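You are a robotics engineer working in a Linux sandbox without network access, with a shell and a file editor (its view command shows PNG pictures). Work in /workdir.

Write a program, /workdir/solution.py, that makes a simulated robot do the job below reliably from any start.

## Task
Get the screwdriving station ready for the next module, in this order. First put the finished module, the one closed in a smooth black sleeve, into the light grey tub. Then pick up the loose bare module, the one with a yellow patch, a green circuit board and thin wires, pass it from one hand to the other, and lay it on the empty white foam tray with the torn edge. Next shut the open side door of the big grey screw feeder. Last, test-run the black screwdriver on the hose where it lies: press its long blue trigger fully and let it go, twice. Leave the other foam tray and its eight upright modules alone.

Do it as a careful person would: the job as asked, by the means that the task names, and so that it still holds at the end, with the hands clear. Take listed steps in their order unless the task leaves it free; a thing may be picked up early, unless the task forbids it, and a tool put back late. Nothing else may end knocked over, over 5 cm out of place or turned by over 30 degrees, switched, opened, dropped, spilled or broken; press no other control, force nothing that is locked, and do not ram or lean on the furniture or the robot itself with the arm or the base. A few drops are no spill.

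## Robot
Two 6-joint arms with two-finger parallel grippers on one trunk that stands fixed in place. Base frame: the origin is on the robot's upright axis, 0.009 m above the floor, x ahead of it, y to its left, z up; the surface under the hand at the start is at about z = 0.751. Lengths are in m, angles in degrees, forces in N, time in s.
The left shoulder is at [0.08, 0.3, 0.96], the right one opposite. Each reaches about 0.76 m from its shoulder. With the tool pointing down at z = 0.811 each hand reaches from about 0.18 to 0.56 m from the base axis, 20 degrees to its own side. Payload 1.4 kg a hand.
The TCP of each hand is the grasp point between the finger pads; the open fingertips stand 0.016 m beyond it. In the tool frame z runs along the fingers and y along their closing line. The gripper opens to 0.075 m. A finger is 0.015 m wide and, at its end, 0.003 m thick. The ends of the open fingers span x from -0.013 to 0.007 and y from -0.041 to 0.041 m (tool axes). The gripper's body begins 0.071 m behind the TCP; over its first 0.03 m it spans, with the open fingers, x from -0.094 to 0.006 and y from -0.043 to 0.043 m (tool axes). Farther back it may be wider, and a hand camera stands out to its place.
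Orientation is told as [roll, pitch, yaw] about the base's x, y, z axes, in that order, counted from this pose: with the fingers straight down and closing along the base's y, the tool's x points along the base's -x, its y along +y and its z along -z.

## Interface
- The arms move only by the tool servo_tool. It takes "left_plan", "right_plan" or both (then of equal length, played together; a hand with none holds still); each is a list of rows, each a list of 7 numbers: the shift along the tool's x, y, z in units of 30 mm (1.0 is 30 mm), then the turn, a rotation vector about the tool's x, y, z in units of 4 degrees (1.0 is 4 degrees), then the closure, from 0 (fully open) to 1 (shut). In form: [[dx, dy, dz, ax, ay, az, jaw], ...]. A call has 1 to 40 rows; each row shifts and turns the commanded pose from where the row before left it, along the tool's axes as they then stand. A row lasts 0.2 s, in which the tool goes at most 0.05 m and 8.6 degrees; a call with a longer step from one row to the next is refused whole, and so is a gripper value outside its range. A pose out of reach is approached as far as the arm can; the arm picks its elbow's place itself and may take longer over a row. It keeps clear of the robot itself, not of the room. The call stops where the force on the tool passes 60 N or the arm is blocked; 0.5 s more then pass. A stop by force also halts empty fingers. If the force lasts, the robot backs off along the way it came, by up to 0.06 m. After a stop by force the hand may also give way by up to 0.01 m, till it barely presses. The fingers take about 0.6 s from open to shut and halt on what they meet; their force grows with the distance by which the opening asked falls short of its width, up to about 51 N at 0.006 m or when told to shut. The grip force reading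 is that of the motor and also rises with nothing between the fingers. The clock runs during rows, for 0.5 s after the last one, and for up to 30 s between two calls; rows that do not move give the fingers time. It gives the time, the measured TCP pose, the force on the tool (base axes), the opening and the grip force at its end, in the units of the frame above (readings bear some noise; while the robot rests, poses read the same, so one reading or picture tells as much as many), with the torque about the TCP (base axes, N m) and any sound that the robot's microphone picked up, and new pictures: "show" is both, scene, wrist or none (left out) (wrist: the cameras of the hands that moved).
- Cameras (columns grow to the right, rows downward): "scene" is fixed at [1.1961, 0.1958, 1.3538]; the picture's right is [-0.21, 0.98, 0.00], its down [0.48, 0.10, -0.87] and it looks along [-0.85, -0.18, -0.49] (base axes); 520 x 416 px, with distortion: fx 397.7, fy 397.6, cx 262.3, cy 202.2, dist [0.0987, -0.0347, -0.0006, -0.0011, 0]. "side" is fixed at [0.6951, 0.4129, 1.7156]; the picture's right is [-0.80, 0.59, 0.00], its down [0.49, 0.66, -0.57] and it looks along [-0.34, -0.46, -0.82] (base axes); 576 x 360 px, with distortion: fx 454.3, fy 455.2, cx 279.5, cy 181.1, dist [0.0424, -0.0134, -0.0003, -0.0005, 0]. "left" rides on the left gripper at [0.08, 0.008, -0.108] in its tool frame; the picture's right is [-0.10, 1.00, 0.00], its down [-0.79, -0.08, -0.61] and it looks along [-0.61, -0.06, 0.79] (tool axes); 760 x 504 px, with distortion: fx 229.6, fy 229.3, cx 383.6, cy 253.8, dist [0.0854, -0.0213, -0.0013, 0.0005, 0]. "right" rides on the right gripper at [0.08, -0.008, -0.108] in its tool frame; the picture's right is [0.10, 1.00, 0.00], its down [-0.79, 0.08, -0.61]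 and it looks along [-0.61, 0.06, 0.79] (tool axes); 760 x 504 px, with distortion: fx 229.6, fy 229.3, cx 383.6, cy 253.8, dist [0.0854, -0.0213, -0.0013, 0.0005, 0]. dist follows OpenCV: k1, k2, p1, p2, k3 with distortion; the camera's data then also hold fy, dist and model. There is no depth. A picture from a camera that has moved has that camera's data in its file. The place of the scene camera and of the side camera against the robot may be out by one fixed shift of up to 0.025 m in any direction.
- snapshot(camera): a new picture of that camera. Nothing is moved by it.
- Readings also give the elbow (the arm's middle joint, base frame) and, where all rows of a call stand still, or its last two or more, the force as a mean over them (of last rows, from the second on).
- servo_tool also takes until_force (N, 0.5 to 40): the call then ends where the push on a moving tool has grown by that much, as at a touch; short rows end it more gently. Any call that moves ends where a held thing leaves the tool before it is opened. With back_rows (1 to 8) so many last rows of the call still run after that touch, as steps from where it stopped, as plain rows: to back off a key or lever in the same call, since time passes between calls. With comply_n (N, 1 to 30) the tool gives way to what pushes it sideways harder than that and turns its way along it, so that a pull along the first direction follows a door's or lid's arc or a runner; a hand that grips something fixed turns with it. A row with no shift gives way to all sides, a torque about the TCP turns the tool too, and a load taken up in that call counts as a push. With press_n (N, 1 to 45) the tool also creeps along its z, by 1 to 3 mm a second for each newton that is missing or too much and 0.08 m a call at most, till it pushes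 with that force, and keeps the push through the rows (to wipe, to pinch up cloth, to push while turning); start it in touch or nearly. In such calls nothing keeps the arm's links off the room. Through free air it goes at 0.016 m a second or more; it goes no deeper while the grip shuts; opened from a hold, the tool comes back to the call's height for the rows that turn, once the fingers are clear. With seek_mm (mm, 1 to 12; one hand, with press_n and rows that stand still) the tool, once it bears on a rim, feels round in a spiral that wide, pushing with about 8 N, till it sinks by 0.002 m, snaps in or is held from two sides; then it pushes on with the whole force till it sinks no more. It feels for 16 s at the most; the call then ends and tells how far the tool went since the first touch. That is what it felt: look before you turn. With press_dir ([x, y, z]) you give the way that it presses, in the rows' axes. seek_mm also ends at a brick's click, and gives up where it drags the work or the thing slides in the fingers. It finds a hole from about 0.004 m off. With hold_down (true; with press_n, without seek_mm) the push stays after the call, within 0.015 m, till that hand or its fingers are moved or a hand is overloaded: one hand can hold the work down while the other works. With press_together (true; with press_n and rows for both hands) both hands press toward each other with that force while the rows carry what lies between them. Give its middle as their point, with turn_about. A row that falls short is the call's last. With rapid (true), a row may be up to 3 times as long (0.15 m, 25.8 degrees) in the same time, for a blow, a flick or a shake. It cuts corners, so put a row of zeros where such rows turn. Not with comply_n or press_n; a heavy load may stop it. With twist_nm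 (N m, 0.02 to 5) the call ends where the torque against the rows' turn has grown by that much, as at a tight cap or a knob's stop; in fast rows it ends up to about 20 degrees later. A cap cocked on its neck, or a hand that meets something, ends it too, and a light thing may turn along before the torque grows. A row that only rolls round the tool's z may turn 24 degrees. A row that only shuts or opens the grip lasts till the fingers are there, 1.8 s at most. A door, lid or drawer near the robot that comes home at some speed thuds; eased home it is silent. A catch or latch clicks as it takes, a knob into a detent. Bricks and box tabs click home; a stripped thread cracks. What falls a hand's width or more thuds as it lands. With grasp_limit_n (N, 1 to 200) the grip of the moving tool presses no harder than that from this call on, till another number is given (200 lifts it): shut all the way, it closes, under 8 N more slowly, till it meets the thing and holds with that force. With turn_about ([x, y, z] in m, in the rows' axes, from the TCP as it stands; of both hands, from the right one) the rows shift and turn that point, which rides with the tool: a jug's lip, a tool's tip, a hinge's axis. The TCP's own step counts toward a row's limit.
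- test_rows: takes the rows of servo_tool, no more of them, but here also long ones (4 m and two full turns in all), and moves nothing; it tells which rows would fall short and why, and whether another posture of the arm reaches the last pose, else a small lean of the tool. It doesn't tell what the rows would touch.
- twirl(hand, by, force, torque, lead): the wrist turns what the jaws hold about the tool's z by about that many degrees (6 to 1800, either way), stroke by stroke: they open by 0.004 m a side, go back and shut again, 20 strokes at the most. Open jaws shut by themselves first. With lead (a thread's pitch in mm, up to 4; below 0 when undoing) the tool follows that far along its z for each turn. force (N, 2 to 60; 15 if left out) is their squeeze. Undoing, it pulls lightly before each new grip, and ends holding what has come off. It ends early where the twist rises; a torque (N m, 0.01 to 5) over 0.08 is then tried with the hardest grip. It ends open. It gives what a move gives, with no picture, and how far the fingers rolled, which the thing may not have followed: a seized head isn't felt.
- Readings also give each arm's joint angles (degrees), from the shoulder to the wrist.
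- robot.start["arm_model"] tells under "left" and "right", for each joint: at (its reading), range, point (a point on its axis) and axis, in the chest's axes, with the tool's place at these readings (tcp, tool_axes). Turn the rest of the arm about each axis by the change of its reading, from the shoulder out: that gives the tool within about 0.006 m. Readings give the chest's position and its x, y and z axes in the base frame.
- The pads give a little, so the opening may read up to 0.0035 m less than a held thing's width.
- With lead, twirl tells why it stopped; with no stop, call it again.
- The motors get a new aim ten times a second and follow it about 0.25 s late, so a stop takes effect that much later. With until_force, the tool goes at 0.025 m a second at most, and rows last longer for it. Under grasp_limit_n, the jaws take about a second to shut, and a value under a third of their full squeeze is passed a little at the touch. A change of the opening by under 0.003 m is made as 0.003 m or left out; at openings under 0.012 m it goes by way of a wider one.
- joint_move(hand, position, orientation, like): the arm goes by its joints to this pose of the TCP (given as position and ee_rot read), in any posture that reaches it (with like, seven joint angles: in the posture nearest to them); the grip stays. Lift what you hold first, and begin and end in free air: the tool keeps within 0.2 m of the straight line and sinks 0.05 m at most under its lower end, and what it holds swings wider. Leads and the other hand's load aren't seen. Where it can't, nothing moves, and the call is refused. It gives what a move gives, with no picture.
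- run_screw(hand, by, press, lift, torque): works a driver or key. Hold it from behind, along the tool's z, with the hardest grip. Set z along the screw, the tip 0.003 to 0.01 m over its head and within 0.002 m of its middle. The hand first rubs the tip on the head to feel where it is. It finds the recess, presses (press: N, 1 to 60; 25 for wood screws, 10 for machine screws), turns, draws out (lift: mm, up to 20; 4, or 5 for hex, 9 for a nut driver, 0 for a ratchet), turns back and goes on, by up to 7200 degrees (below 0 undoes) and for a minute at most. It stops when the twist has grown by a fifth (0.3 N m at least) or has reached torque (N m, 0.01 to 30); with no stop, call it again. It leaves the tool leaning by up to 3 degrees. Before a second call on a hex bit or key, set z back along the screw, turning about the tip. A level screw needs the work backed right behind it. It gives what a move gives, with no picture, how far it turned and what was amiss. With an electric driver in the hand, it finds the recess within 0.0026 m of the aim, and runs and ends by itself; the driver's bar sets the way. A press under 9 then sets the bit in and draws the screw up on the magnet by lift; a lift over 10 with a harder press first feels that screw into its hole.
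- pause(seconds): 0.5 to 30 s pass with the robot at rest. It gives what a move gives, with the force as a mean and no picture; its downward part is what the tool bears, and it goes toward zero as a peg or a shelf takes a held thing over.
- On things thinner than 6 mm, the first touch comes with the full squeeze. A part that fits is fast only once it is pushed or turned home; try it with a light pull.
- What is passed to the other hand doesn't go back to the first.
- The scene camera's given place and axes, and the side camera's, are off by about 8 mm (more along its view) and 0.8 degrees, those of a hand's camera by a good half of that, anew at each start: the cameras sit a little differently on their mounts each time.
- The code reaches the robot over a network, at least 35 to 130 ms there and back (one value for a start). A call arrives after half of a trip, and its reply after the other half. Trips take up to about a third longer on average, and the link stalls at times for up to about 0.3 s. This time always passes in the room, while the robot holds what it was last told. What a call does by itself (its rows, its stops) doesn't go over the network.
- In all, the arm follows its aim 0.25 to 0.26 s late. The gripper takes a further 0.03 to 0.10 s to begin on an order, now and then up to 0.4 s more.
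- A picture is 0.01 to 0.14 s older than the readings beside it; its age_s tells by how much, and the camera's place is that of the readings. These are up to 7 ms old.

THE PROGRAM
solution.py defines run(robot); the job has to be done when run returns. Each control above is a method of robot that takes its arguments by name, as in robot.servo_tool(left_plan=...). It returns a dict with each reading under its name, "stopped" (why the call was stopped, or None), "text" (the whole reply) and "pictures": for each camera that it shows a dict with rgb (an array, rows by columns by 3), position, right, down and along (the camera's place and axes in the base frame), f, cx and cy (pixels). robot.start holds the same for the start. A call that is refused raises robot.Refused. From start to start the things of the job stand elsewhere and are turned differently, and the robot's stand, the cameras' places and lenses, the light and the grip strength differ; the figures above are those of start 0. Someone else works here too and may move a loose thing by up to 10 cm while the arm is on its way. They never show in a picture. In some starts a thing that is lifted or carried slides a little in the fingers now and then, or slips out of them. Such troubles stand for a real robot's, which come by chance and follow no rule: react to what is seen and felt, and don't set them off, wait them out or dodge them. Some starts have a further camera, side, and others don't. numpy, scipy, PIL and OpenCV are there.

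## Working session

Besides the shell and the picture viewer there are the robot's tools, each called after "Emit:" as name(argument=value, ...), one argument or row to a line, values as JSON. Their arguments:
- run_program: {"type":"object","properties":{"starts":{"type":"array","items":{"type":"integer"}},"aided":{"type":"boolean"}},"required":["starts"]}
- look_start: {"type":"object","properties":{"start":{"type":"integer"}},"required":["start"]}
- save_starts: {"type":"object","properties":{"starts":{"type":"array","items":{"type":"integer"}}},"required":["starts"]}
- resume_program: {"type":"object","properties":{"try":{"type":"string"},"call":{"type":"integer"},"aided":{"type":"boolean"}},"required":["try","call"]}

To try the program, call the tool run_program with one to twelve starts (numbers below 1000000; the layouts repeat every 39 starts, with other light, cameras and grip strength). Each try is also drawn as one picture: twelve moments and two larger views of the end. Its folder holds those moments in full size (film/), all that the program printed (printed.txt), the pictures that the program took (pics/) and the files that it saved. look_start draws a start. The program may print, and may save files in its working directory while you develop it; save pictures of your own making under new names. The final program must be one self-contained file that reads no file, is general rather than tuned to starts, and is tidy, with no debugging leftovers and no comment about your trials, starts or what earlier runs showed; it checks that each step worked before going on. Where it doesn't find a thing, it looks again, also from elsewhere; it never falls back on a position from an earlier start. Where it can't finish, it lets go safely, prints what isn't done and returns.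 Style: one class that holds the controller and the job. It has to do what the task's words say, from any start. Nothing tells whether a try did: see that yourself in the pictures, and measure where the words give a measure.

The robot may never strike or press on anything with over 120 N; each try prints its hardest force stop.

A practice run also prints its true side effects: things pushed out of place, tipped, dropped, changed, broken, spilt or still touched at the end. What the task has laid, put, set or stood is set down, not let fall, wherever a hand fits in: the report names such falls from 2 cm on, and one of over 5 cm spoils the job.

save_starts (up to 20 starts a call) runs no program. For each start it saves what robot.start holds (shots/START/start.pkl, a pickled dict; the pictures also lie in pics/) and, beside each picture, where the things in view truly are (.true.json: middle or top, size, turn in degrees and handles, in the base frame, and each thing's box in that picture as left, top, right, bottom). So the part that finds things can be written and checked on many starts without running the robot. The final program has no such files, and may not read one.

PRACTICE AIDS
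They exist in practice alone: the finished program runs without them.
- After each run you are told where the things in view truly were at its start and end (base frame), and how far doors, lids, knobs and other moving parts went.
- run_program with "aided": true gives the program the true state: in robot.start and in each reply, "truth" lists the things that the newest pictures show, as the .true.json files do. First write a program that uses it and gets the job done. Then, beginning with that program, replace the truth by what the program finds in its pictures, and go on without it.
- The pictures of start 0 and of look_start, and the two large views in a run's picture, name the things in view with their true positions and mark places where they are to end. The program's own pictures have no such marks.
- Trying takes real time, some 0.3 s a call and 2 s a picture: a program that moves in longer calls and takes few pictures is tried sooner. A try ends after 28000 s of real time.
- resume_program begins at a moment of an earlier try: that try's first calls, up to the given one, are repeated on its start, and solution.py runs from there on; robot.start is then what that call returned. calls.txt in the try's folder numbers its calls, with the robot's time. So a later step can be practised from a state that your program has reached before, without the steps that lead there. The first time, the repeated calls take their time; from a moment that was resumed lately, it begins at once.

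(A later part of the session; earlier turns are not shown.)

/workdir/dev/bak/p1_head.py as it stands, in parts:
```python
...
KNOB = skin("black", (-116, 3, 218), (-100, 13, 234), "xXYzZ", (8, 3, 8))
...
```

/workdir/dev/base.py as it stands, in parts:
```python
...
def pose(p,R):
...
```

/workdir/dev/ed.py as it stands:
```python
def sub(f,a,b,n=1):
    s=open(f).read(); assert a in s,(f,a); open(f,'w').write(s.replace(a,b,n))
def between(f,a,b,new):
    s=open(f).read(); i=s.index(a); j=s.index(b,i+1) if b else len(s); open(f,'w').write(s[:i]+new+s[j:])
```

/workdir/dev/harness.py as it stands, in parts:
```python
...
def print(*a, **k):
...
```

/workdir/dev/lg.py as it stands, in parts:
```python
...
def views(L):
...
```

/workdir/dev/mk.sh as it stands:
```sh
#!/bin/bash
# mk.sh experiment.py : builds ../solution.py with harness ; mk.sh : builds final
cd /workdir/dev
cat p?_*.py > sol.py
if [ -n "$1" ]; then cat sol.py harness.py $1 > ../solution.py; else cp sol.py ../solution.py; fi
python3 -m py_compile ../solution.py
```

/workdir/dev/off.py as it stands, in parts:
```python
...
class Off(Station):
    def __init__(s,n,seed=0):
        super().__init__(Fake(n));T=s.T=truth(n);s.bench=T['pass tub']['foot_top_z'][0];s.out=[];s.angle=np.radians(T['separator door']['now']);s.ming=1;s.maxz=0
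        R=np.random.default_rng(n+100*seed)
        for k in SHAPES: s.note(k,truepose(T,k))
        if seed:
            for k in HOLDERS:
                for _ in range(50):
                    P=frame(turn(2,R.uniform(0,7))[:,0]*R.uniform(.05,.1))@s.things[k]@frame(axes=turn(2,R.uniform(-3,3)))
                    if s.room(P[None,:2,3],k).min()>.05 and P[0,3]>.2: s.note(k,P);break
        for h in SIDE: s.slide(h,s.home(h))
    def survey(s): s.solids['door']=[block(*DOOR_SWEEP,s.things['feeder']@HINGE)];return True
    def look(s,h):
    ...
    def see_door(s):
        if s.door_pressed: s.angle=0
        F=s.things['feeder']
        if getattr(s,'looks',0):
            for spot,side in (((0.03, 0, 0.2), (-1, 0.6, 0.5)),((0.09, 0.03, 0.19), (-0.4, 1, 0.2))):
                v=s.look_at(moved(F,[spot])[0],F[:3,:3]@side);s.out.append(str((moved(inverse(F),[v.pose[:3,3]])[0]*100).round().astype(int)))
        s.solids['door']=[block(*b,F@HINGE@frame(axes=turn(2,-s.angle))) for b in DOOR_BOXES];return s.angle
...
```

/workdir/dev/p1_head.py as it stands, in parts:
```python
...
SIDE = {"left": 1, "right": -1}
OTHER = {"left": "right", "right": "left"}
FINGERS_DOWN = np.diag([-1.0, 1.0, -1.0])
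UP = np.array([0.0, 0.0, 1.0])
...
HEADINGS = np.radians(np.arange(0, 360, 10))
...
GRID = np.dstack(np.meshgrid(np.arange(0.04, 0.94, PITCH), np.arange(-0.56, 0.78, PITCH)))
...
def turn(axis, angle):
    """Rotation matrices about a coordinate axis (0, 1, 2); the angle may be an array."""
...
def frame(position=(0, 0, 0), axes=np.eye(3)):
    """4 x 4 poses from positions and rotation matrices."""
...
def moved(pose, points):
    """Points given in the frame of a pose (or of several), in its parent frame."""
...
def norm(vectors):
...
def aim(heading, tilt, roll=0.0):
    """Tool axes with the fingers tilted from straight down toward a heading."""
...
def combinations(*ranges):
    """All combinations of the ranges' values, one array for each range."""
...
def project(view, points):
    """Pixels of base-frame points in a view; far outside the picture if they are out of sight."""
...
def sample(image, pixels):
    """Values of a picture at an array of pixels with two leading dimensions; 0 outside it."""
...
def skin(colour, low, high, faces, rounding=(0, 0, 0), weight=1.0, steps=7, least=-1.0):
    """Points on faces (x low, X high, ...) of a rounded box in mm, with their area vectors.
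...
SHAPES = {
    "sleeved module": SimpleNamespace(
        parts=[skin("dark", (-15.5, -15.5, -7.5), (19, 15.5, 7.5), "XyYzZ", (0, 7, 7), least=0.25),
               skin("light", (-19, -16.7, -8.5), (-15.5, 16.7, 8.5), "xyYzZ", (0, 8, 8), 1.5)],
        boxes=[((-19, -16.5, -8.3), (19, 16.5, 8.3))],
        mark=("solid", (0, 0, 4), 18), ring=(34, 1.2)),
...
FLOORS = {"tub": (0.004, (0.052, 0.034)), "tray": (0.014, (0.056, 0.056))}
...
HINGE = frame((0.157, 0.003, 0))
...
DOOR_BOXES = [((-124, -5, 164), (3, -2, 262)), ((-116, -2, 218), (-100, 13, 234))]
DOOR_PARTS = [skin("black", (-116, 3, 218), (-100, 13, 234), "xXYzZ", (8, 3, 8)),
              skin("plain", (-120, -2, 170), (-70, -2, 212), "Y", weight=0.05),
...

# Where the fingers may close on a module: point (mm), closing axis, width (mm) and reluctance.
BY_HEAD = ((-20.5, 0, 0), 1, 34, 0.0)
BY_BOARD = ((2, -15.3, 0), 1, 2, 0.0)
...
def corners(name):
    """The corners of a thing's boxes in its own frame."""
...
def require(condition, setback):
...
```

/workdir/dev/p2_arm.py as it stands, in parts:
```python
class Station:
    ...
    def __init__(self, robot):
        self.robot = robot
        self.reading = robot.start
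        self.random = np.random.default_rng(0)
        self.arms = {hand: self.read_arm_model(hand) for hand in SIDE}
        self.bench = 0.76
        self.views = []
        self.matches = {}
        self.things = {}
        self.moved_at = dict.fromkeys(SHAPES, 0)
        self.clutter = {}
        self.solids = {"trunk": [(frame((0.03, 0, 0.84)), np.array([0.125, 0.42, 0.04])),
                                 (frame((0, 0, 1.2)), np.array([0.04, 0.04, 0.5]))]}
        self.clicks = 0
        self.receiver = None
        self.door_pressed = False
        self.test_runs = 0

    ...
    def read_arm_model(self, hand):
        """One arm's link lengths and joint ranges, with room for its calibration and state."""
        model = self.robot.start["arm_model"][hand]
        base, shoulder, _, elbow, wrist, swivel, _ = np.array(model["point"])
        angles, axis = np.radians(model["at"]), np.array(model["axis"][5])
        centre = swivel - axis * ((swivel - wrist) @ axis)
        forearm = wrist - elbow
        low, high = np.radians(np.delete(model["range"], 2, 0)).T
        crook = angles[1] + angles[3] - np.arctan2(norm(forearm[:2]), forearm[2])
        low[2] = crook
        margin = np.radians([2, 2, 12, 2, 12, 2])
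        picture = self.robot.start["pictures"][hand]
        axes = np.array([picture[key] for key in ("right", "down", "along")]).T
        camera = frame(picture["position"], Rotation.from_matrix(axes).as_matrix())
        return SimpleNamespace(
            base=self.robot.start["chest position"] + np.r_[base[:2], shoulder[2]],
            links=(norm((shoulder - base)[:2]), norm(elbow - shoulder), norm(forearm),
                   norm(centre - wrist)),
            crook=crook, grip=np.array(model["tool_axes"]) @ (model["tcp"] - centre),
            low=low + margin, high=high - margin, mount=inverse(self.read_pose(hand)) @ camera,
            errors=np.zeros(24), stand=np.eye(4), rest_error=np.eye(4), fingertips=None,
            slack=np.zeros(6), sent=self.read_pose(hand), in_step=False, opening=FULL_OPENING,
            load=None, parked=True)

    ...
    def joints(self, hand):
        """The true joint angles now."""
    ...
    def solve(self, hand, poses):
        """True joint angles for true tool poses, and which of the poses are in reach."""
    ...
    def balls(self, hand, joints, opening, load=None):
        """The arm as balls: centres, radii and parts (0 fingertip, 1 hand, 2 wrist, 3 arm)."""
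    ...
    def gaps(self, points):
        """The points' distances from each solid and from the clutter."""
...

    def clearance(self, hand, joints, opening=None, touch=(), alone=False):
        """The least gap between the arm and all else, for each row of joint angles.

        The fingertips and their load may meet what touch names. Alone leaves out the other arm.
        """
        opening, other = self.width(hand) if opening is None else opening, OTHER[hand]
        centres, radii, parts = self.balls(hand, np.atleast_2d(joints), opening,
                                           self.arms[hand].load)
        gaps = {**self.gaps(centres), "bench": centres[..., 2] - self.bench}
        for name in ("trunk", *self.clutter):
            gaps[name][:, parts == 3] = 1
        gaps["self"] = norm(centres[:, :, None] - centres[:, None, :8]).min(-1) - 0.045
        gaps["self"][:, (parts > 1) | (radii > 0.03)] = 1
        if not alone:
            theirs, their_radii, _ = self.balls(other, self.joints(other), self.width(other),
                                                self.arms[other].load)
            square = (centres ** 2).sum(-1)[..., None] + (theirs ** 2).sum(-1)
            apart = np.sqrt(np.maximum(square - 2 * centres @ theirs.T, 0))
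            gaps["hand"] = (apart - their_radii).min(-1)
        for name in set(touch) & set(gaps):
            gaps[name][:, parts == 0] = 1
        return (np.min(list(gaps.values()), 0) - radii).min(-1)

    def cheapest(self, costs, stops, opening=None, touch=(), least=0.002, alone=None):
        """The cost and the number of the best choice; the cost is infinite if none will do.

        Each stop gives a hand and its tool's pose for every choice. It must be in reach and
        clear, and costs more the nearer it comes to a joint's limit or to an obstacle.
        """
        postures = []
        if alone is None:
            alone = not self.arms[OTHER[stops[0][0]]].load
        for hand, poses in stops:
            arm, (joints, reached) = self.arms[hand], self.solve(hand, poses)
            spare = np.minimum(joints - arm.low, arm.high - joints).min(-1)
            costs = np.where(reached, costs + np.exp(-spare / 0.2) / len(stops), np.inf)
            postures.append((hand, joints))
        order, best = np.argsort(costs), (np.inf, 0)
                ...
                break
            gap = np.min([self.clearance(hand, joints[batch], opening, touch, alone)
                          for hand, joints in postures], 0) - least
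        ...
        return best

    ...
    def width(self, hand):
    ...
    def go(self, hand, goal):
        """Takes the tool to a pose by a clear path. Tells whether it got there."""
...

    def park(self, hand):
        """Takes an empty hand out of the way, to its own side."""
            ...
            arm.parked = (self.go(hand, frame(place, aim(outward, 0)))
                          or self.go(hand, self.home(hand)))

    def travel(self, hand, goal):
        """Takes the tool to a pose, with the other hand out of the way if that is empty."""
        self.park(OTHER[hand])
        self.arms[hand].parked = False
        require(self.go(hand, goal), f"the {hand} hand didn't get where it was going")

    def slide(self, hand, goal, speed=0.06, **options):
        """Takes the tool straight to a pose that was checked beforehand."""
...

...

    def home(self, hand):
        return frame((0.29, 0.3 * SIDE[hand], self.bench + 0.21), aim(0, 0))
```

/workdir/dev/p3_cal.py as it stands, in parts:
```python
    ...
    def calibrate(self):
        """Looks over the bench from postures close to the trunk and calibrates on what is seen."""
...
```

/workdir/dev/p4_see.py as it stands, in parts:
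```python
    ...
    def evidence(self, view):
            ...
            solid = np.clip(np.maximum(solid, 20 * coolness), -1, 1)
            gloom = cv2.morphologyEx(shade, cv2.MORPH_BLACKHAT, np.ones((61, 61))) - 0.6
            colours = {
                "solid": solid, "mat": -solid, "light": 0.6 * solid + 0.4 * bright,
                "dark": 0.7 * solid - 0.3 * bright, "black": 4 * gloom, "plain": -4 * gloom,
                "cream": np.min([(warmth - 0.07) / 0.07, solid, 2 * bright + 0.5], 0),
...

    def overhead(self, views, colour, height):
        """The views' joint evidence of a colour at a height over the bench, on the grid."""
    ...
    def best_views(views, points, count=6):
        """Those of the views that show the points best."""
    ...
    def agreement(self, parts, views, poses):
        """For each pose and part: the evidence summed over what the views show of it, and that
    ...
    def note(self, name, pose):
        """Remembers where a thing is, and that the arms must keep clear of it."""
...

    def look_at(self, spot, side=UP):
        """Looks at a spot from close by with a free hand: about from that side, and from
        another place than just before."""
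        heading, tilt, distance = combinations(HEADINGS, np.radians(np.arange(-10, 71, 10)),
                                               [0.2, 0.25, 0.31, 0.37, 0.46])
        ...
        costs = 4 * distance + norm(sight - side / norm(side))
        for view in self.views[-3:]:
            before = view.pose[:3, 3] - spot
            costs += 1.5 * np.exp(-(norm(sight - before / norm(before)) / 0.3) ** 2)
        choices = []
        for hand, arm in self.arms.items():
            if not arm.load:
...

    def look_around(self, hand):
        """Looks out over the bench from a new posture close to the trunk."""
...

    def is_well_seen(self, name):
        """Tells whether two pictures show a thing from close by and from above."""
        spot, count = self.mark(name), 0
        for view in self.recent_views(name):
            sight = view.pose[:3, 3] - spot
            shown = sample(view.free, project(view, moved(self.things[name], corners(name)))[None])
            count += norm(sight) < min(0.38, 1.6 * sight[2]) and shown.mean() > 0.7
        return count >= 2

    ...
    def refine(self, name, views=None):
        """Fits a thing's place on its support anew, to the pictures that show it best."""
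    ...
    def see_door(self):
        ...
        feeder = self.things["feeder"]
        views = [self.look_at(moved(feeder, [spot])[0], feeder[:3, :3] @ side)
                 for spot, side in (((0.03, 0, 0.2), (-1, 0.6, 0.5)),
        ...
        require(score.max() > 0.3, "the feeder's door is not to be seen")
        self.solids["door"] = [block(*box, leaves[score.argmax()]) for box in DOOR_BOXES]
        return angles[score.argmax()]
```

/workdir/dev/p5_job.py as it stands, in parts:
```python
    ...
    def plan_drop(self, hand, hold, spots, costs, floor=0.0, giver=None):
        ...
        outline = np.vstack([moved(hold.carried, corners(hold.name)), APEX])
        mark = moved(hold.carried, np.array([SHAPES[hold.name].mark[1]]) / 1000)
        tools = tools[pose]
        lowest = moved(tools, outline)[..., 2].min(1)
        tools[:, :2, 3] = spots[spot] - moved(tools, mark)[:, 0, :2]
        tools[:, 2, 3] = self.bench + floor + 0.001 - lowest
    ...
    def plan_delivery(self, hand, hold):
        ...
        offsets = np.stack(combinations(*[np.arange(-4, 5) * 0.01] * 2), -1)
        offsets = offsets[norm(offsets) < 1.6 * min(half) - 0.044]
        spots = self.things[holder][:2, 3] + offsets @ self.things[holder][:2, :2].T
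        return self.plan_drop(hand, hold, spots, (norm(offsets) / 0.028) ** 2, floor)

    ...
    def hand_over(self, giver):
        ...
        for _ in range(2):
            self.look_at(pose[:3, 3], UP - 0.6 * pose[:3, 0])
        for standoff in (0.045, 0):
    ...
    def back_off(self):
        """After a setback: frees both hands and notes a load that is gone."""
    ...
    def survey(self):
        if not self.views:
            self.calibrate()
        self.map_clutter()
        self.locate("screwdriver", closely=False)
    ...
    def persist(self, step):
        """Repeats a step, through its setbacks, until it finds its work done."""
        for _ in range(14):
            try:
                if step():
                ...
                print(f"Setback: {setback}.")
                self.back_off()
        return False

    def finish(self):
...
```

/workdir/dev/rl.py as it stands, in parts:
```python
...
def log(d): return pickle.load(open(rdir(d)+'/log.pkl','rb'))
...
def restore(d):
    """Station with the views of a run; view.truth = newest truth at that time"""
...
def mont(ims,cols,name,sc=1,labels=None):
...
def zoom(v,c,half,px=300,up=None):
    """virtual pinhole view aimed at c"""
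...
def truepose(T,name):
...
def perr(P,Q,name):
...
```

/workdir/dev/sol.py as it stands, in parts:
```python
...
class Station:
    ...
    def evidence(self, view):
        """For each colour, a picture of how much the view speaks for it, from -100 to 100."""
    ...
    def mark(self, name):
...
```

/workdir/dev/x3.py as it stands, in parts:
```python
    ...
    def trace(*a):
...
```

```bash
cd /workdir/dev; grep -v cand ../runs/011_start22/say.txt | tail -n +8 | cut -c1-170 | awk 'NR<52'; echo; grep -v cand ../runs/011_start1/say.txt | sed -n '24,42p' | cut -c1-170
```

```text
[44 v19 t69] pick left
   confirm sleeved module 0.82 0.7 0.77
   grip left 0.0334 0.031
[51 v20 t87] locate tub
[51 v20 t87] lay_down left tub
   confirm tub 0.87 6.2 0.91
[56 v21 t99] locate sleeved module
   in holder sleeved module 0.681419078607616
[60 v23 t106] locate bare module
[60 v23 t106] pick right
   confirm bare module 0.62 1.7 0.91
   grip right 0.0019 0.002
   holding 0.62 0.0019
[72 v25 t128] hand_over right
   holding 0.72 0.0019
   in hand 0.89 [ 0.0013  0.001   0.0004  0.0251 -0.0518 -0.0043]
   in hand 0.9 [ 0.0013  0.0008  0.      0.0523 -0.0358 -0.0382]
   grip left 0.0346 0.034
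[86 v29 t154] locate tray
[94 v33 t167] lay_down left tray
   confirm tray 0.94 3.2 0.91
[103 v34 t188] locate bare module
   in holder bare module 0.5418423870844808
[111 v38 t198] shut_door
   door 13.0 0.6713907341492086 [ 0.05  0.22  0.42  0.64  0.09 -0.56 -0.39  0.37  0.02 -0.75 -0.84 -0.95 -1.   -1.   -1.   -1.   -1.   -1.   -1.   -1.   -1.  ]
   door plan left 0.42 [-70.  90.   0.] 0.095 0.25 0.25
[119 v40 t216] shut_door
   door 0.0 0.5871631768316956 [ 0.53  0.48  0.01 -0.12 -0.25 -0.39 -0.43 -0.44 -0.46 -0.5  -0.54 -0.6  -0.68 -0.83 -0.25 -0.18 -0.13 -0.11 -0.13 -0.18 -0.35]
[123 v42 t221] test_screwdriver
[123 v42 t221] locate screwdriver
   trigger plan right -0.3 [100.   5.] 0.022
   confirm screwdriver 0.89 1.4 0.96
   lean 3 [ 0.0877  0.0475 -0.8256] [0.0, -0.4, 6.0] 1
   lean 6 [ 0.0877  0.0475 -0.8256] [0.1, -0.6, 8.3] 1
   lean 9 [ 0.0445 -0.0098 -3.1298] [1.6, 0.4, 10.8] 2
   lean 16.5 [-0.0463  0.1478 -4.2397] [-1.0, 0.1, 16.2] 2
   lean 0.0 [ 0.2159 -0.5407 -0.7473] [-2.6, -0.4, 3.6] 2
   lean 3 [-0.5256  0.0239 -1.1135] [1.6, 0.8, 6.2] 2
   lean 6 [-0.7775  0.2356 -2.3961] [1.4, 0.5, 8.0] 2
   lean 9 [-0.9057  0.1371 -2.7979] [-1.3, -0.2, 9.9] 2
   lean 12 [-0.7436  0.2309 -4.5546] [-0.2, 0.3, 12.6] 3
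   lean 21.0 [-1.704  -0.0443 -5.8947] [0.6, 0.7, 22.2] 3
   lean 0.0 [-0.6826 -0.3048 -1.2513] [1.7, 2.5, 4.0] 3
[153 v44 t273] finish
cpu 43.225495839000004

   confirm bare module 0.5 12.7 -1.0
  !! the bare module is not where it was None
[76 v25 t140] locate bare module
   in holder bare module 0.9377071249774579
[84 v29 t150] pick left
   confirm bare module 0.45 17.5 -1.0
  !! the bare module is not where it was None
[86 v30 t153] locate bare module
   in holder bare module 0.8349062371301967
[94 v34 t164] pick left
   confirm bare module 0.46 17.0 -1.0
  !! the bare module is not where it was None
[96 v35 t167] locate bare module
   in holder bare module 0.8817429876881762
[104 v39 t178] pick left
   confirm bare module 0.5 10.4 -0.97
  !! the bare module is not where it was None
[106 v40 t181] locate bare module
   in holder bare module 0.9488822545721083
```

View /workdir/runs/011_start22/film.png

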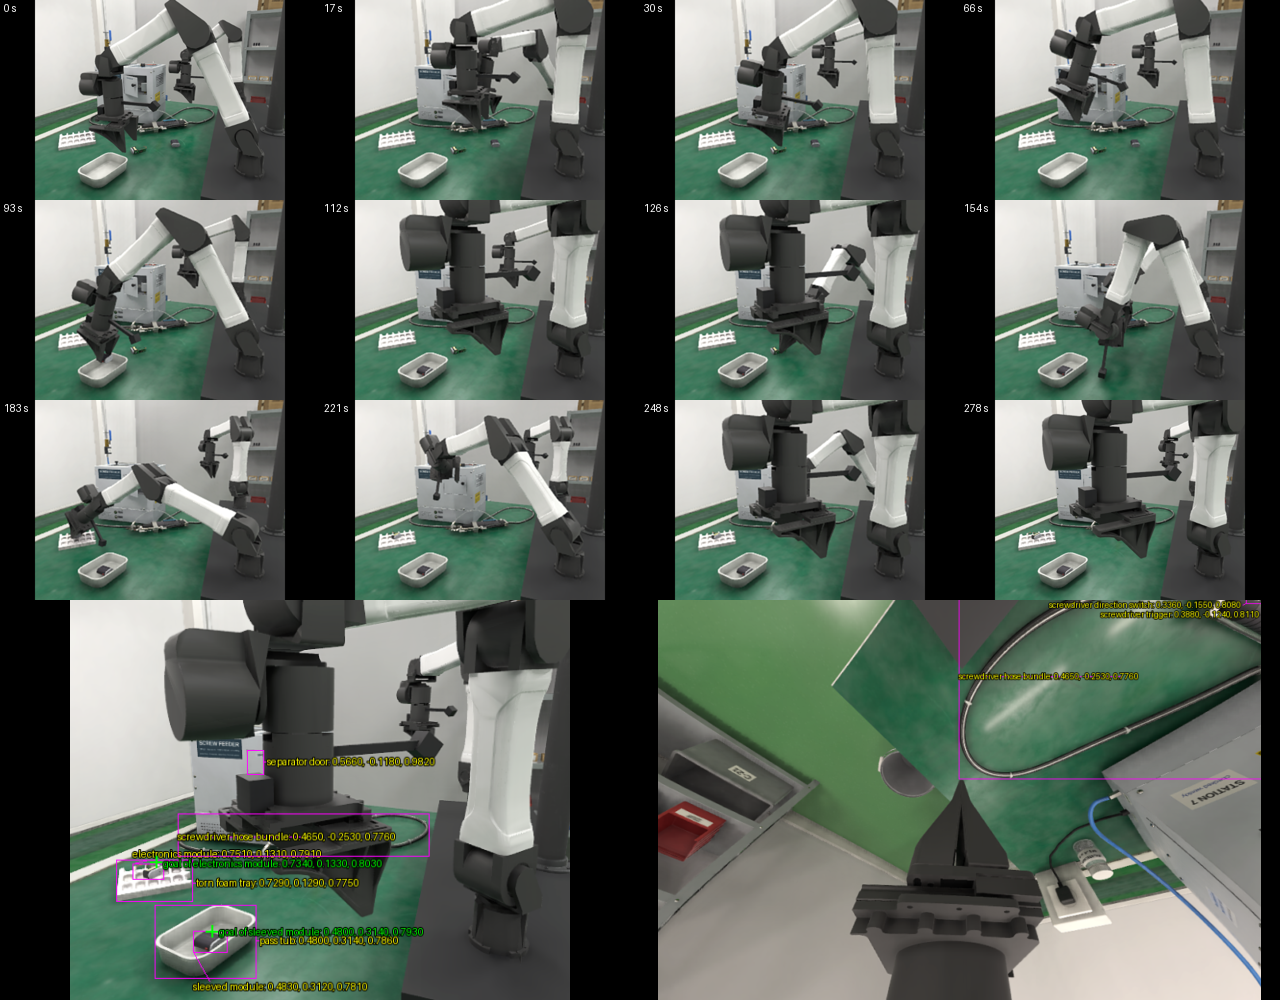

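```bash
cd /workdir/dev; cat > a.py <<'E'
from rl import *
st=restore('011_start22');ims=[];e=[]
def add(st,k,c,h):
    v=st.views[k];ims.append(zoom(v,c,h,250).rgb);w=SimpleNamespace(**vars(v));w.rgb=np.uint8(st.evidence(v)['black'].astype(int)+128);e.append(zoom(w,c,h,250).rgb)
c=moved(st.things['feeder'],[(.08,.02,.21)])[0]
for k in (38,39,40,41): add(st,k,c,.11)
for k in (34,35): add(st,k,st.mark('tray'),.1)
mont(ims+e,6,'o')
E
python3 a.py
```

```text
(no output)
```

View /workdir/v/o.png

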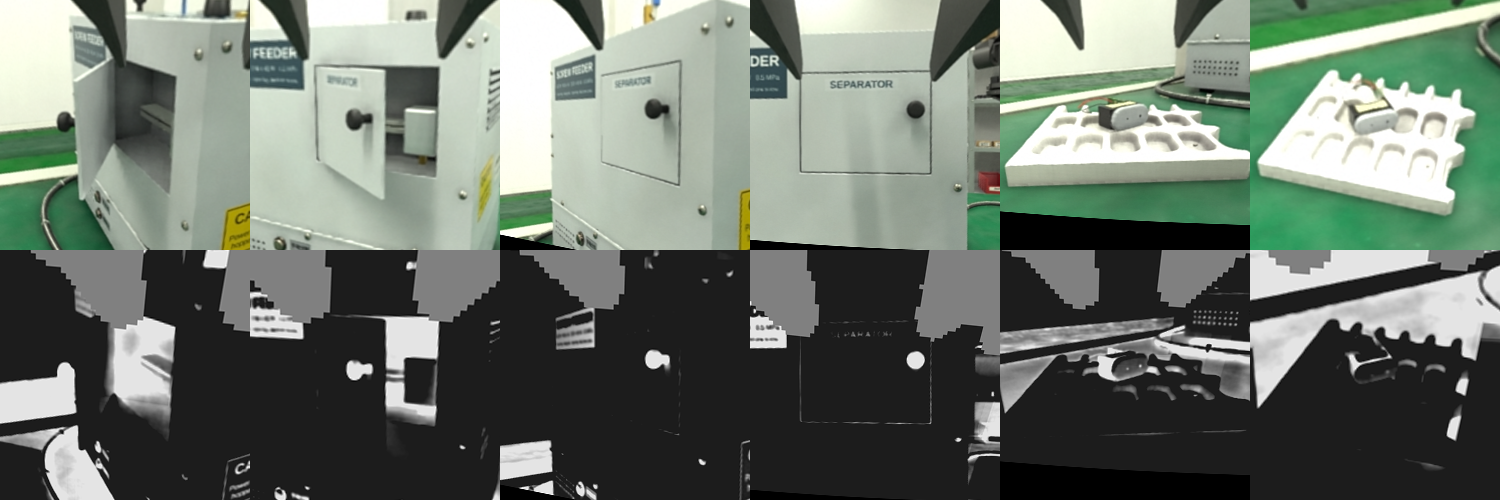

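```bash
cd /workdir/dev; python3 - <<'E'
from ed import *
f='p4_see.py'
sub(f,'''gloom = cv2.morphologyEx(shade, cv2.MORPH_BLACKHAT, np.ones((61, 61))) - 0.6
''','''gloom = np.minimum(cv2.morphologyEx(shade, cv2.MORPH_BLACKHAT, np.ones((61, 61))), 1)
            dot = cv2.GaussianBlur(gloom, (0, 0), 2.5) - cv2.GaussianBlur(gloom, (0, 0), 12)
''')
sub(f,'''"black": 4 * gloom, "plain": -4 * gloom,''','''"dot": 1.5 * dot,
                "black": np.minimum(2 * gloom - 1, solid),''')
E
./mk.sh; cat > a.py <<'E'
from rl import *
st=restore('011_start22');F=st.things['feeder'];print(perr(F,truepose(st.truth,'feeder'),'feeder'))
P=np.stack(combinations(np.arange(-125,-90),np.arange(0,35),np.arange(212,240)),-1)/1000
for ks,a in (((38,39),34),((40,41),0)):
    s=sum(sample(cv2.GaussianBlur(st.evidence(st.views[k])['dot'].astype(np.float32),(0,0),4),project(st.views[k],moved(F@HINGE@frame(axes=turn(2,-np.radians(a))),P)).reshape(35,-1,2)).ravel() for k in ks);print(P[s.argmax()],s.max())
def val(st,V,h):
    holder=st.things[h];floor,half=FLOORS[h]
    black=cv2.GaussianBlur(st.overhead(V,'black',floor+.011),(0,0),2.5)
    black[(abs((GRID - holder[:2, 3]) @ holder[:2, :2]) > half).any(2)] = -1
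    return round(float(black.max()),2)
print([val(st,st.views[a:b],'tub') for a,b in ((0,14),(21,23))],[val(st,st.views[a:b],'tray') for a,b in ((0,14),(14,16),(16,18),(29,31),(31,33),(34,36),(36,38))])
st=restore('011_start1')
print([val(st,st.views[a:b],'tub') for a,b in ((0,14),(19,21))],[val(st,st.views[a:b],'tray') for a,b in ((0,14),(14,16),(15,17),(22,24))])
E
python3 a.py
```

```text
[ 6.3  0.3  2.7 -1.2]
[-0.115  0.009  0.223] 127.229935
[-0.113  0.01   0.223] 160.39516
[-0.26, 0.57] [-0.35, -0.29, -0.12, -0.25, -0.11, 0.3, -0.11]
[0.14, 0.76] [-0.13, -0.22, -0.05, 0.0]
```

```bash
cd /workdir/dev; cat > a.py <<'E'
from rl import *
ims=[];e=[]
def add(st,k,c,h):
    v=st.views[k];ims.append(zoom(v,c,h,200).rgb);w=SimpleNamespace(**vars(v))
    sh=np.log(cv2.GaussianBlur(v.rgb.astype(np.float32),(0,0),.7).sum(2)+18);g=cv2.morphologyEx(sh,cv2.MORPH_BLACKHAT,np.ones((61,61)));s=st.evidence(v)['solid']>0
    w.rgb=np.uint8(np.dstack([g>.5,g>.75,g>1.0])*255*(.25+.75*s[...,None]));e.append(zoom(w,c,h,200).rgb);d=v.pose[:3,3]-c;print(k,v.hand,round(norm(d),2),round(np.degrees(np.arcsin(d[2]/norm(d)))),end='; ')
st=restore('011_start22')
for k in (31,34,35,36,37): add(st,k,st.mark('tray'),.1)
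st=restore('011_start1')
for k in (15,22): add(st,k,st.mark('tray'),.1)
mont(ims+e,7,'o')
E
python3 a.py
```

```text
31 right 0.47 5; 34 left 0.2 17; 35 left 0.31 37; 36 left 0.2 30; 37 left 0.2 18; 15 left 0.31 34; 22 left 0.38 29; 
```

View /workdir/v/o.png

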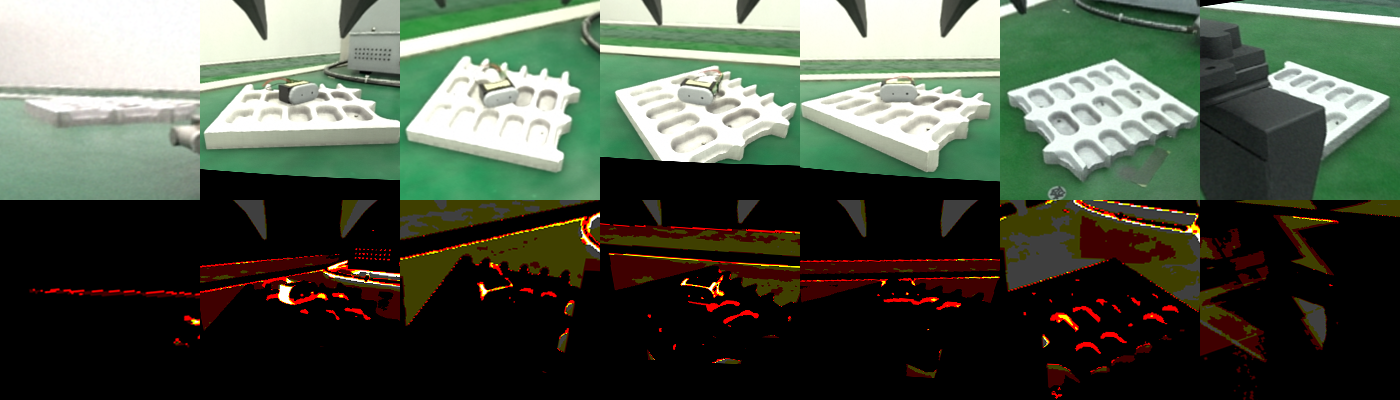

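```bash
cd /workdir/dev; python3 - <<'E'
from ed import *
f='p4_see.py'
between(f,'        heading, tilt, distance = combinations','        for view in self.views[-3:]','''        heading, tilt, roll, aside, distance = combinations(
            HEADINGS[::2], np.radians(np.arange(-10, 81, 15)), np.radians(np.arange(-100, 101, 50)),
            [-0.8, 0, 0.8], [0.2, 0.25, 0.31, 0.37, 0.46])
        axes = aim(heading, tilt, roll)
        sight = 0.27 * axes[:, :, 0] + aside[:, None] * axes[:, :, 1] - axes[:, :, 2]
        sight /= norm(sight)[:, None]
        tools = frame(spot + distance[:, None] * sight, axes) @ frame((-0.08, 0, 0.108))
        costs = 4 * distance + 2 * norm(sight - side / norm(side)) ** 2 + 0.2 * abs(aside)
''')
sub(f,'''gloom = np.minimum(cv2.morphologyEx(shade, cv2.MORPH_BLACKHAT, np.ones((61, 61))), 1)
''','''gloom = np.minimum(cv2.morphologyEx(shade, cv2.MORPH_BLACKHAT, np.ones((61, 61))), 1.1)
            black = np.minimum(5 * gloom - 4.5, cv2.erode(solid, np.ones((3, 3))))
''')
sub(f,'''"black": np.minimum(2 * gloom - 1, solid),''','''"black": cv2.dilate(black, np.ones((7, 7))),''')
sub(f,'''> half).any(2)] = -1
''','''> half).any(2)] = -1
        black[norm(GRID - self.mark(name)[:2]) > 0.06] = -1
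''')
between(f,'''        views = [self.look_at(moved(feeder''','        self.solids["door"]','''        spot = moved(feeder, [(0.07, 0.03, 0.2)])[0]
        views = [self.look_at(spot, feeder[:3, :3] @ (slant, 1, 0.2)) for slant in (-0.7, 0)]
        front = self.best_views(self.views[:-2], self.mark("feeder")[None], 3)
        self.refine("feeder", views + front)
        angles, along, height = combinations(np.radians(np.arange(-4, 100)),
                                             np.arange(-4, 5) * 0.002, np.arange(-2, 3) * 0.002)
        leaves = self.things["feeder"] @ HINGE @ frame(np.c_[along, 0 * along, height], turn(2, -angles))
        score = np.divide(*self.agreement([KNOB], views, leaves))[:, 0]
        self.trace("door", np.degrees(angles[score.argmax()]), along[score.argmax()], height[score.argmax()], score.max(), score.reshape(-1, 45 * 8).max(1).round(2))
        require(score.max() > 0.25, "the feeder's door is not to be seen")
        self.note("feeder", self.things["feeder"] @ frame((along[score.argmax()], 0, 0)))
''')
sub(f,'''            shown = sample(view.free, project(view, moved(self.things[name], corners(name)))[None])
''','''            shown = sample(view.free, project(view, points)[None])
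''')
sub(f,'''        spot, count = self.mark(name), 0
''','''        spot, count = self.mark(name), 0
        points = moved(self.things[name], SHAPES[name].parts[0].points)
''')
sub(f,'min(0.38, 1.6 * sight[2])','min(0.39, 1.7 * sight[2])')
between('p1_head.py','DOOR_PARTS =','\n# Where the fingers','''KNOB = skin("dot", (-114, 4, 220), (-102, 14, 232), "xXyYzZ", (6, 5, 6), steps=3)
''')
f='p5_job.py'
sub(f,'''        mark = moved(hold.carried, np.array([SHAPES[hold.name].mark[1]]) / 1000)
''','')
sub(f,'moved(tools, mark)[:, 0, :2]','moved(tools, outline).mean(1)[:, :2]')
sub(f,'1.6 * min(half) - 0.044','min(half) - 0.023')
sub(f,'(norm(offsets) / 0.028) ** 2','(norm(offsets) / 0.02) ** 2')
E
./mk.sh x3.py; export OMP_NUM_THREADS=1 OPENBLAS_NUM_THREADS=1; timeout 550 python3 off.py 0 1 | grep -o -E "^[0-9]+ |\[[^]]*\] \[[^]]*\] d:|Not done.*|Setback.*|drop/5[0-9]\([2-9][0-9]\)" | tr -d '\n' | sed 's/d:/; /g;s/  */ /g'
```

```text
0 [-18 12 25] [-5 24 19] ; 1 [-14 7 27] [-3 22 30] ; 2 [-16 14 26] [-8 28 27] ; 3 Not done: put the sleeved module into the tub; pass the bare module over and lay it on the tray; shut the feeder's door; test-run the screwdriver twice Setback: the right hand didn't get where it was going.4 [-16 11 32] [-13 23 23] ; 5 [-16 2 27] [-7 18 30] ; 6 Not done: put the sleeved module into the tub; pass the bare module over and lay it on the tray; shut the feeder's door; test-run the screwdriver twice Setback: the right hand didn't get where it was going.7 [-14 8 27] [-1 22 30] ; 8 [-16 15 26] [-2 26 19] ; 9 [-15 2 27] [ 0 23 30] ; 10 Not done: put the sleeved module into the tub; pass the bare module over and lay it on the tray; shut the feeder's door; test-run the screwdriver twice Setback: the right hand didn't get where it was going.11 Not done: put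 the sleeved module into the tub; pass the bare module over and lay it on the tray; shut the feeder's door; test-run the screwdriver twice Setback: the right hand didn't get where it was going.12 [-14 7 26] [-5 23 20] ; 13 [-14 7 26] [-3 22 30] ; 14 [-18 11 28] [-4 30 23] ; 15 [-14 17 26] [-5 29 28] ; 16 [-14 7 27] [-6 29 23] ; 17 [-14 9 25] [-2 22 30] ; 18 Not done: put the sleeved module into the tub; pass the bare module over and lay it on the tray; shut the feeder's door; test-run the screwdriver twice Setback: the right hand didn't get where it was going.19 [-15 12 32] [-4 25 19] ; 20 [-14 7 27] [-2 22 30] ; 21 Not done: put the sleeved module into the tub; pass the bare module over and lay it on the tray; shut the feeder's door; test-run the screwdriver twice Setback: the right hand didn't get where it was going.22 [-16 11 31] [-5 24 19] ; 23 [-14 18 26] [-3 24 20] ; 24 [-14 17 26] [ 0 26 21] ; 25 [-14 7 27] [-2 22 30] ; 26 Not done: put the sleeved module into the tub; pass the bare module over and lay it on the tray; shut the feeder's door; test-run the screwdriver twice Setback: the right hand didn't get where it was going.27 Not done: put the sleeved module into the tub; pass the bare module over and lay it on the tray; shut the feeder's door; test-run the screwdriver twice Setback: the right hand didn't get where it was going.28 [-17 13 26] [-3 24 13] ; 29 [-17 14 25] [-3 25 19] ; 30 [-18 13 26] [-9 27 26] ; 31 [-15 13 30] [ 0 26 26] ; 32 [-16 11 30] [ 1 24 30] ; 33 [-14 7 26] [-2 22 29] ; 34 [-20 9 25] [-5 29 26] ; 35 Not done: put the sleeved module into the tub; pass the bare module over and lay it on the tray; shut the feeder's door; test-run the screwdriver twice Setback: the right hand didn't get where it was going.36 [-20 8 26] [-10 27 24] ; 37 [-11 17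 32] [-6 22 20] ; 38 [-19 9 26] [-5 29 26] ; 
```

```bash
cd /workdir/dev; python3 - <<'E'
from ed import *
f='p2_arm.py'
sub(f,'touch=(), alone=False):','touch=(), parked=False):')
sub(f,'''        The fingertips and their load may meet what touch names. Alone leaves out the other arm.
''','''        The fingertips and their load may meet what touch names. The other arm is taken as it
        stands, or as parked.
''')
between(f,'        if not alone:','        for name in set(touch)','''        posture = self.solve(other, self.parking(other))[0] if parked else self.joints(other)
        theirs, their_radii, _ = self.balls(other, posture, self.width(other), self.arms[other].load)
        square = (centres ** 2).sum(-1)[..., None] + (theirs ** 2).sum(-1) - 2 * centres @ theirs.T
        gaps["hand"] = (np.sqrt(np.maximum(square, 0)) - their_radii).min(-1)
''')
sub(f,'least=0.002, alone=None)','least=0.002, parked=None)')
sub(f,'''        if alone is None:
            alone = not''','''        if parked is None:
            parked = not''')
sub(f,'touch, alone)','touch, parked)')
between(f,'    def park(','    def travel(','''    def parking(self, hand, outward=0.85):
        """The tool's pose above the bench near its own shoulder, swung outward by an angle."""
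        place = np.r_[self.arms[hand].base[:2], self.bench + 0.22]
        return frame(place, turn(2, outward * SIDE[hand])) @ frame((0.235, 0, 0), FINGERS_DOWN)

    def park(self, hand):
        """Takes an empty hand out of the way."""
        arm = self.arms[hand]
        if not arm.parked and not arm.load:
            arm.parked = self.go(hand, self.parking(hand))

''')
between(f,'\n    def home(',None,'')
sub('p3_cal.py','self.home(hand)','self.parking(hand, 0)',2)
sub('off.py','s.home(h)','s.parking(h,0)')
f='p5_job.py'
sub(f,'alone=','parked=',5)
sub(f,'''            self.calibrate()
''','''            self.calibrate()
''')
sub('p2_arm.py','load=None, parked=True)','load=None, parked=False)')
f='p4_see.py'
sub(f,'for slant in (-0.7, 0)','for slant in (-0.3, 0.3)')
sub(f,'0.37, 0.46]','0.37, 0.46]')
E
./mk.sh x3.py; export OMP_NUM_THREADS=1 OPENBLAS_NUM_THREADS=1; (timeout 550 python3 off.py 1 1 > /tmp/o1 &  timeout 550 python3 off.py 0 1 > /tmp/o0; wait); cat /tmp/o0 | grep -o -E "^[0-9]+ |\[[^]]*\] \[[^]]*\] d:|Not done.*|Setback.*|drop/5[0-9]\([2-9][0-9]\)" | tr -d '\n' | sed 's/d:/; /g;s/  */ /g' | cut -c1-500; echo; grep -h -E "Setback|Not done" /tmp/o0 /tmp/o1 | cut -c1-400; grep -c NUDGE /tmp/o1; wc -l /tmp/o?
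```

```text
0 [-18 12 25] [-5 24 19] ; 1 [-14 7 27] [-3 22 30] ; 2 [-16 14 26] [-8 28 27] ; 3 Not done: put the sleeved module into the tub; pass the bare module over and lay it on the tray; shut the feeder's door; test-run the screwdriver twice Setback: the right hand didn't get where it was going.4 [-16 11 32] [-13 23 23] ; 5 [-16 2 27] [-7 18 30] ; 6 Not done: put the sleeved module into the tub; pass the bare module over and lay it on the tray; shut the feeder's door; test-run the screwdriver twice Setb

3 L31/19 drop/19(325) z49 12s  Not done: put the sleeved module into the tub; pass the bare module over and lay it on the tray; shut the feeder's door; test-run the screwdriver twice Setback: the right hand didn't get where it was going.
6 L31/19 drop/19(245) z49 12s  Not done: put the sleeved module into the tub; pass the bare module over and lay it on the tray; shut the feeder's door; test-run the screwdriver twice Setback: the right hand didn't get where it was going.
10 L31/39 drop/39(367) z51 12s  Not done: put the sleeved module into the tub; pass the bare module over and lay it on the tray; shut the feeder's door; test-run the screwdriver twice Setback: the right hand didn't get where it was going.
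11 L31/19 drop/19(305) z50 15s  Not done: put the sleeved module into the tub; pass the bare module over and lay it on the tray; shut the feeder's door; test-run the screwdriver twice Setback: the right hand didn't get where it was going.
18 L31/19 drop/19(307) z50 14s  Not done: put the sleeved module into the tub; pass the bare module over and lay it on the tray; shut the feeder's door; test-run the screwdriver twice Setback: the right hand didn't get where it was going.
21 L31/19 drop/19(355) z49 11s  Not done: put the sleeved module into the tub; pass the bare module over and lay it on the tray; shut the feeder's door; test-run the screwdriver twice Setback: the right hand didn't get where it was going.
26 L31/19 drop/19(331) z50 13s  Not done: put the sleeved module into the tub; pass the bare module over and lay it on the tray; shut the feeder's door; test-run the screwdriver twice Setback: the right hand didn't get where it was going.
27 L31/19 drop/19(364) z49 12s  Not done: put the sleeved module into the tub; pass the bare module over and lay it on the tray; shut the feeder's door; test-run the screwdriver twice Setback: the right hand didn't get where it was going.
35 L31/29 drop/29(385) z50 12s  Not done: put the sleeved module into the tub; pass the bare module over and lay it on the tray; shut the feeder's door; test-run the screwdriver twice Setback: the right hand didn't get where it was going.
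6 L31/19 drop/19(202) z49 14s  Not done: put the sleeved module into the tub; pass the bare module over and lay it on the tray; shut the feeder's door; test-run the screwdriver twice Setback: the right hand didn't get where it was going.
11 L31/20 drop/19(345) z50 12s  Not done: put the sleeved module into the tub; pass the bare module over and lay it on the tray; shut the feeder's door; test-run the screwdriver twice Setback: the right hand didn't get where it was going.
22 L31/20 drop/20(317) z49 9s  Not done: put the sleeved module into the tub; pass the bare module over and lay it on the tray; shut the feeder's door; test-run the screwdriver twice Setback: the right hand didn't get where it was going.
26 L31/29 drop/29(320) z51 13s  Not done: put the sleeved module into the tub; pass the bare module over and lay it on the tray; shut the feeder's door; test-run the screwdriver twice Setback: the right hand didn't get where it was going.
28 L31/29 drop/29(286) z51 14s  Not done: put the sleeved module into the tub; pass the bare module over and lay it on the tray; shut the feeder's door; test-run the screwdriver twice Setback: the right hand didn't get where it was going.
30 L31/20 drop/19(0) R2/48 L34/65 drop/56(10) [-18  13  26] [-9 27 26] d:L 0.91 [-80  90 -90] 0.11 0.19 0.25 [-10   6  33] [ 5 22 17] t:R -0.24 [90  0] 0.022 z70 5s  Setback: the left hand didn't get where it was going.
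31 L31/19 drop/20(415) z49 1s  Not done: put the sleeved module into the tub; pass the bare module over and lay it on the tray; shut the feeder's door; test-run the screwdriver twice Setback: there is no place to look from.
34 L31/19 drop/19(329) z50 11s  Not done: put the sleeved module into the tub; pass the bare module over and lay it on the tray; shut the feeder's door; test-run the screwdriver twice Setback: the right hand didn't get where it was going.
35 L31/19 drop/19(412) z49 13s  Not done: put the sleeved module into the tub; pass the bare module over and lay it on the tray; shut the feeder's door; test-run the screwdriver twice Setback: the right hand didn't get where it was going.
36 L31/20 drop/19(243) z49 13s  Not done: put the sleeved module into the tub; pass the bare module over and lay it on the tray; shut the feeder's door; test-run the screwdriver twice Setback: the right hand didn't get where it was going.
1
   39 /tmp/o0
   39 /tmp/o1
   78 total
```

```bash
cd /workdir/dev; python3 - <<'E'
from ed import *
f='p4_see.py'
sub(f,'def look_at(self, spot, side=UP):','def look_at(self, spot, side=UP, hands=tuple(SIDE)):')
sub(f,'close by with a free hand: about from that side, and from\n        another place than just before.','close by, if it can with a free hand: about from that side, and\n        from another place than just before.')
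between(f,'''        choices = []
        for hand, arm in self.arms.items():''','    def look_around','''        costs = {hand: costs + 0.2 * norm(self.solve(hand, tools)[0] - self.joints(hand))
                 + 0.3 * self.arms[hand].parked + 2 * bool(self.arms[hand].load) for hand in hands}
        for _ in range(5):
            cost, best, hand = min((*self.cheapest(costs[hand], [(hand, tools)], least=0.025), hand)
                                   for hand in hands)
            if cost < np.inf and self.go_alone(hand, tools[best]):
                return self.look(hand)
            costs[hand] += 3 * (norm(tools[:, :3, 3] - tools[best, :3, 3]) < 0.12)
        raise RuntimeError("there is no place to look from")

''')
sub(f,'''        self.park(OTHER[hand])
        self.arms[hand].parked = False
        if self.go(hand, frame((x''','''        if self.go_alone(hand, frame((x''')
f='p2_arm.py'
between(f,'    def travel(','    def slide(','''    def go_alone(self, hand, goal):
        """Like go, but first takes the other hand out of the way if that is empty."""
        self.park(OTHER[hand])
        self.arms[hand].parked = False
        return self.go(hand, goal)

    def travel(self, hand, goal):
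        require(self.go_alone(hand, goal), f"the {hand} hand didn't get where it was going")

''')
sub(f,'''        postures = []
''','''        postures, costs = [], costs + 0.25 * self.setbacks * self.random.random(len(costs))
''')
sub(f,'''or to an obstacle.
''','''or to an obstacle. After
        setbacks chance has a say, so that the same thing isn't tried again and again.
''')
sub(f,'        self.clicks = 0\n','        self.clicks = 0\n        self.setbacks = 0\n')
f='p5_job.py'
sub(f,'UP - 0.6 * pose[:3, 0])','UP - 0.6 * pose[:3, 0], [receiver])')
sub(f,'''        for _ in range(14):
''','''        self.setbacks = 0
        for _ in range(14):
''')
sub(f,'''                self.back_off()
        return False''','''                self.back_off()
                self.setbacks += 1
        return False''')
sub('off.py','(((0.03, 0, 0.2), (-1, 0.6, 0.5)),((0.09, 0.03, 0.19), (-0.4, 1, 0.2)))','(((0.07, .03, 0.2), (-.3, 1, 0.2)),((0.07, 0.03, 0.2), (0.3, 1, 0.2)))')
E
./mk.sh x3.py; cat > offall.sh <<'E'
export OMP_NUM_THREADS=1 OPENBLAS_NUM_THREADS=1; (timeout 560 python3 off.py $1 $3 > /tmp/o1 2>&1 &  timeout 560 python3 off.py $2 $3 > /tmp/o0 2>&1; wait); grep -h -E "Setback|Not done|Error" /tmp/o0 /tmp/o1 | cut -c1-400; cat /tmp/o? | wc -l
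E
bash offall.sh 1 0 1; cat /tmp/o0 | grep -o -E "^[0-9]+ |\[[^]]*\] \[[^]]*\] d:" | tr -d '\n' | sed 's/d:/; /g;s/  */ /g' | cut -c1-500
```

```text
78
0 [-4 26 21] [12 25 32] ; 1 [-5 21 31] [ 6 18 32] ; 2 [-4 24 26] [13 24 32] ; 3 [-6 25 20] [ 5 25 32] ; 4 [-3 22 31] [ 5 25 31] ; 5 [-3 23 31] [ 7 18 32] ; 6 [-10 27 28] [ 5 25 32] ; 7 [-3 22 31] [ 7 18 32] ; 8 [-5 26 20] [ 7 25 32] ; 9 [-3 23 31] [ 7 18 32] ; 10 [-3 26 20] [ 8 31 35] ; 11 [-3 25 27] [13 25 32] ; 12 [-7 23 21] [ 6 22 35] ; 13 [-5 23 28] [ 5 18 32] ; 14 [-4 25 24] [13 33 20] ; 15 [-4 24 26] [ 6 31 35] ; 16 [ 1 21 21] [11 32 28] ; 17 [-5 24 22] [ 6 18 32] ; 18 [-2 20 21] [ 9 25 32
```

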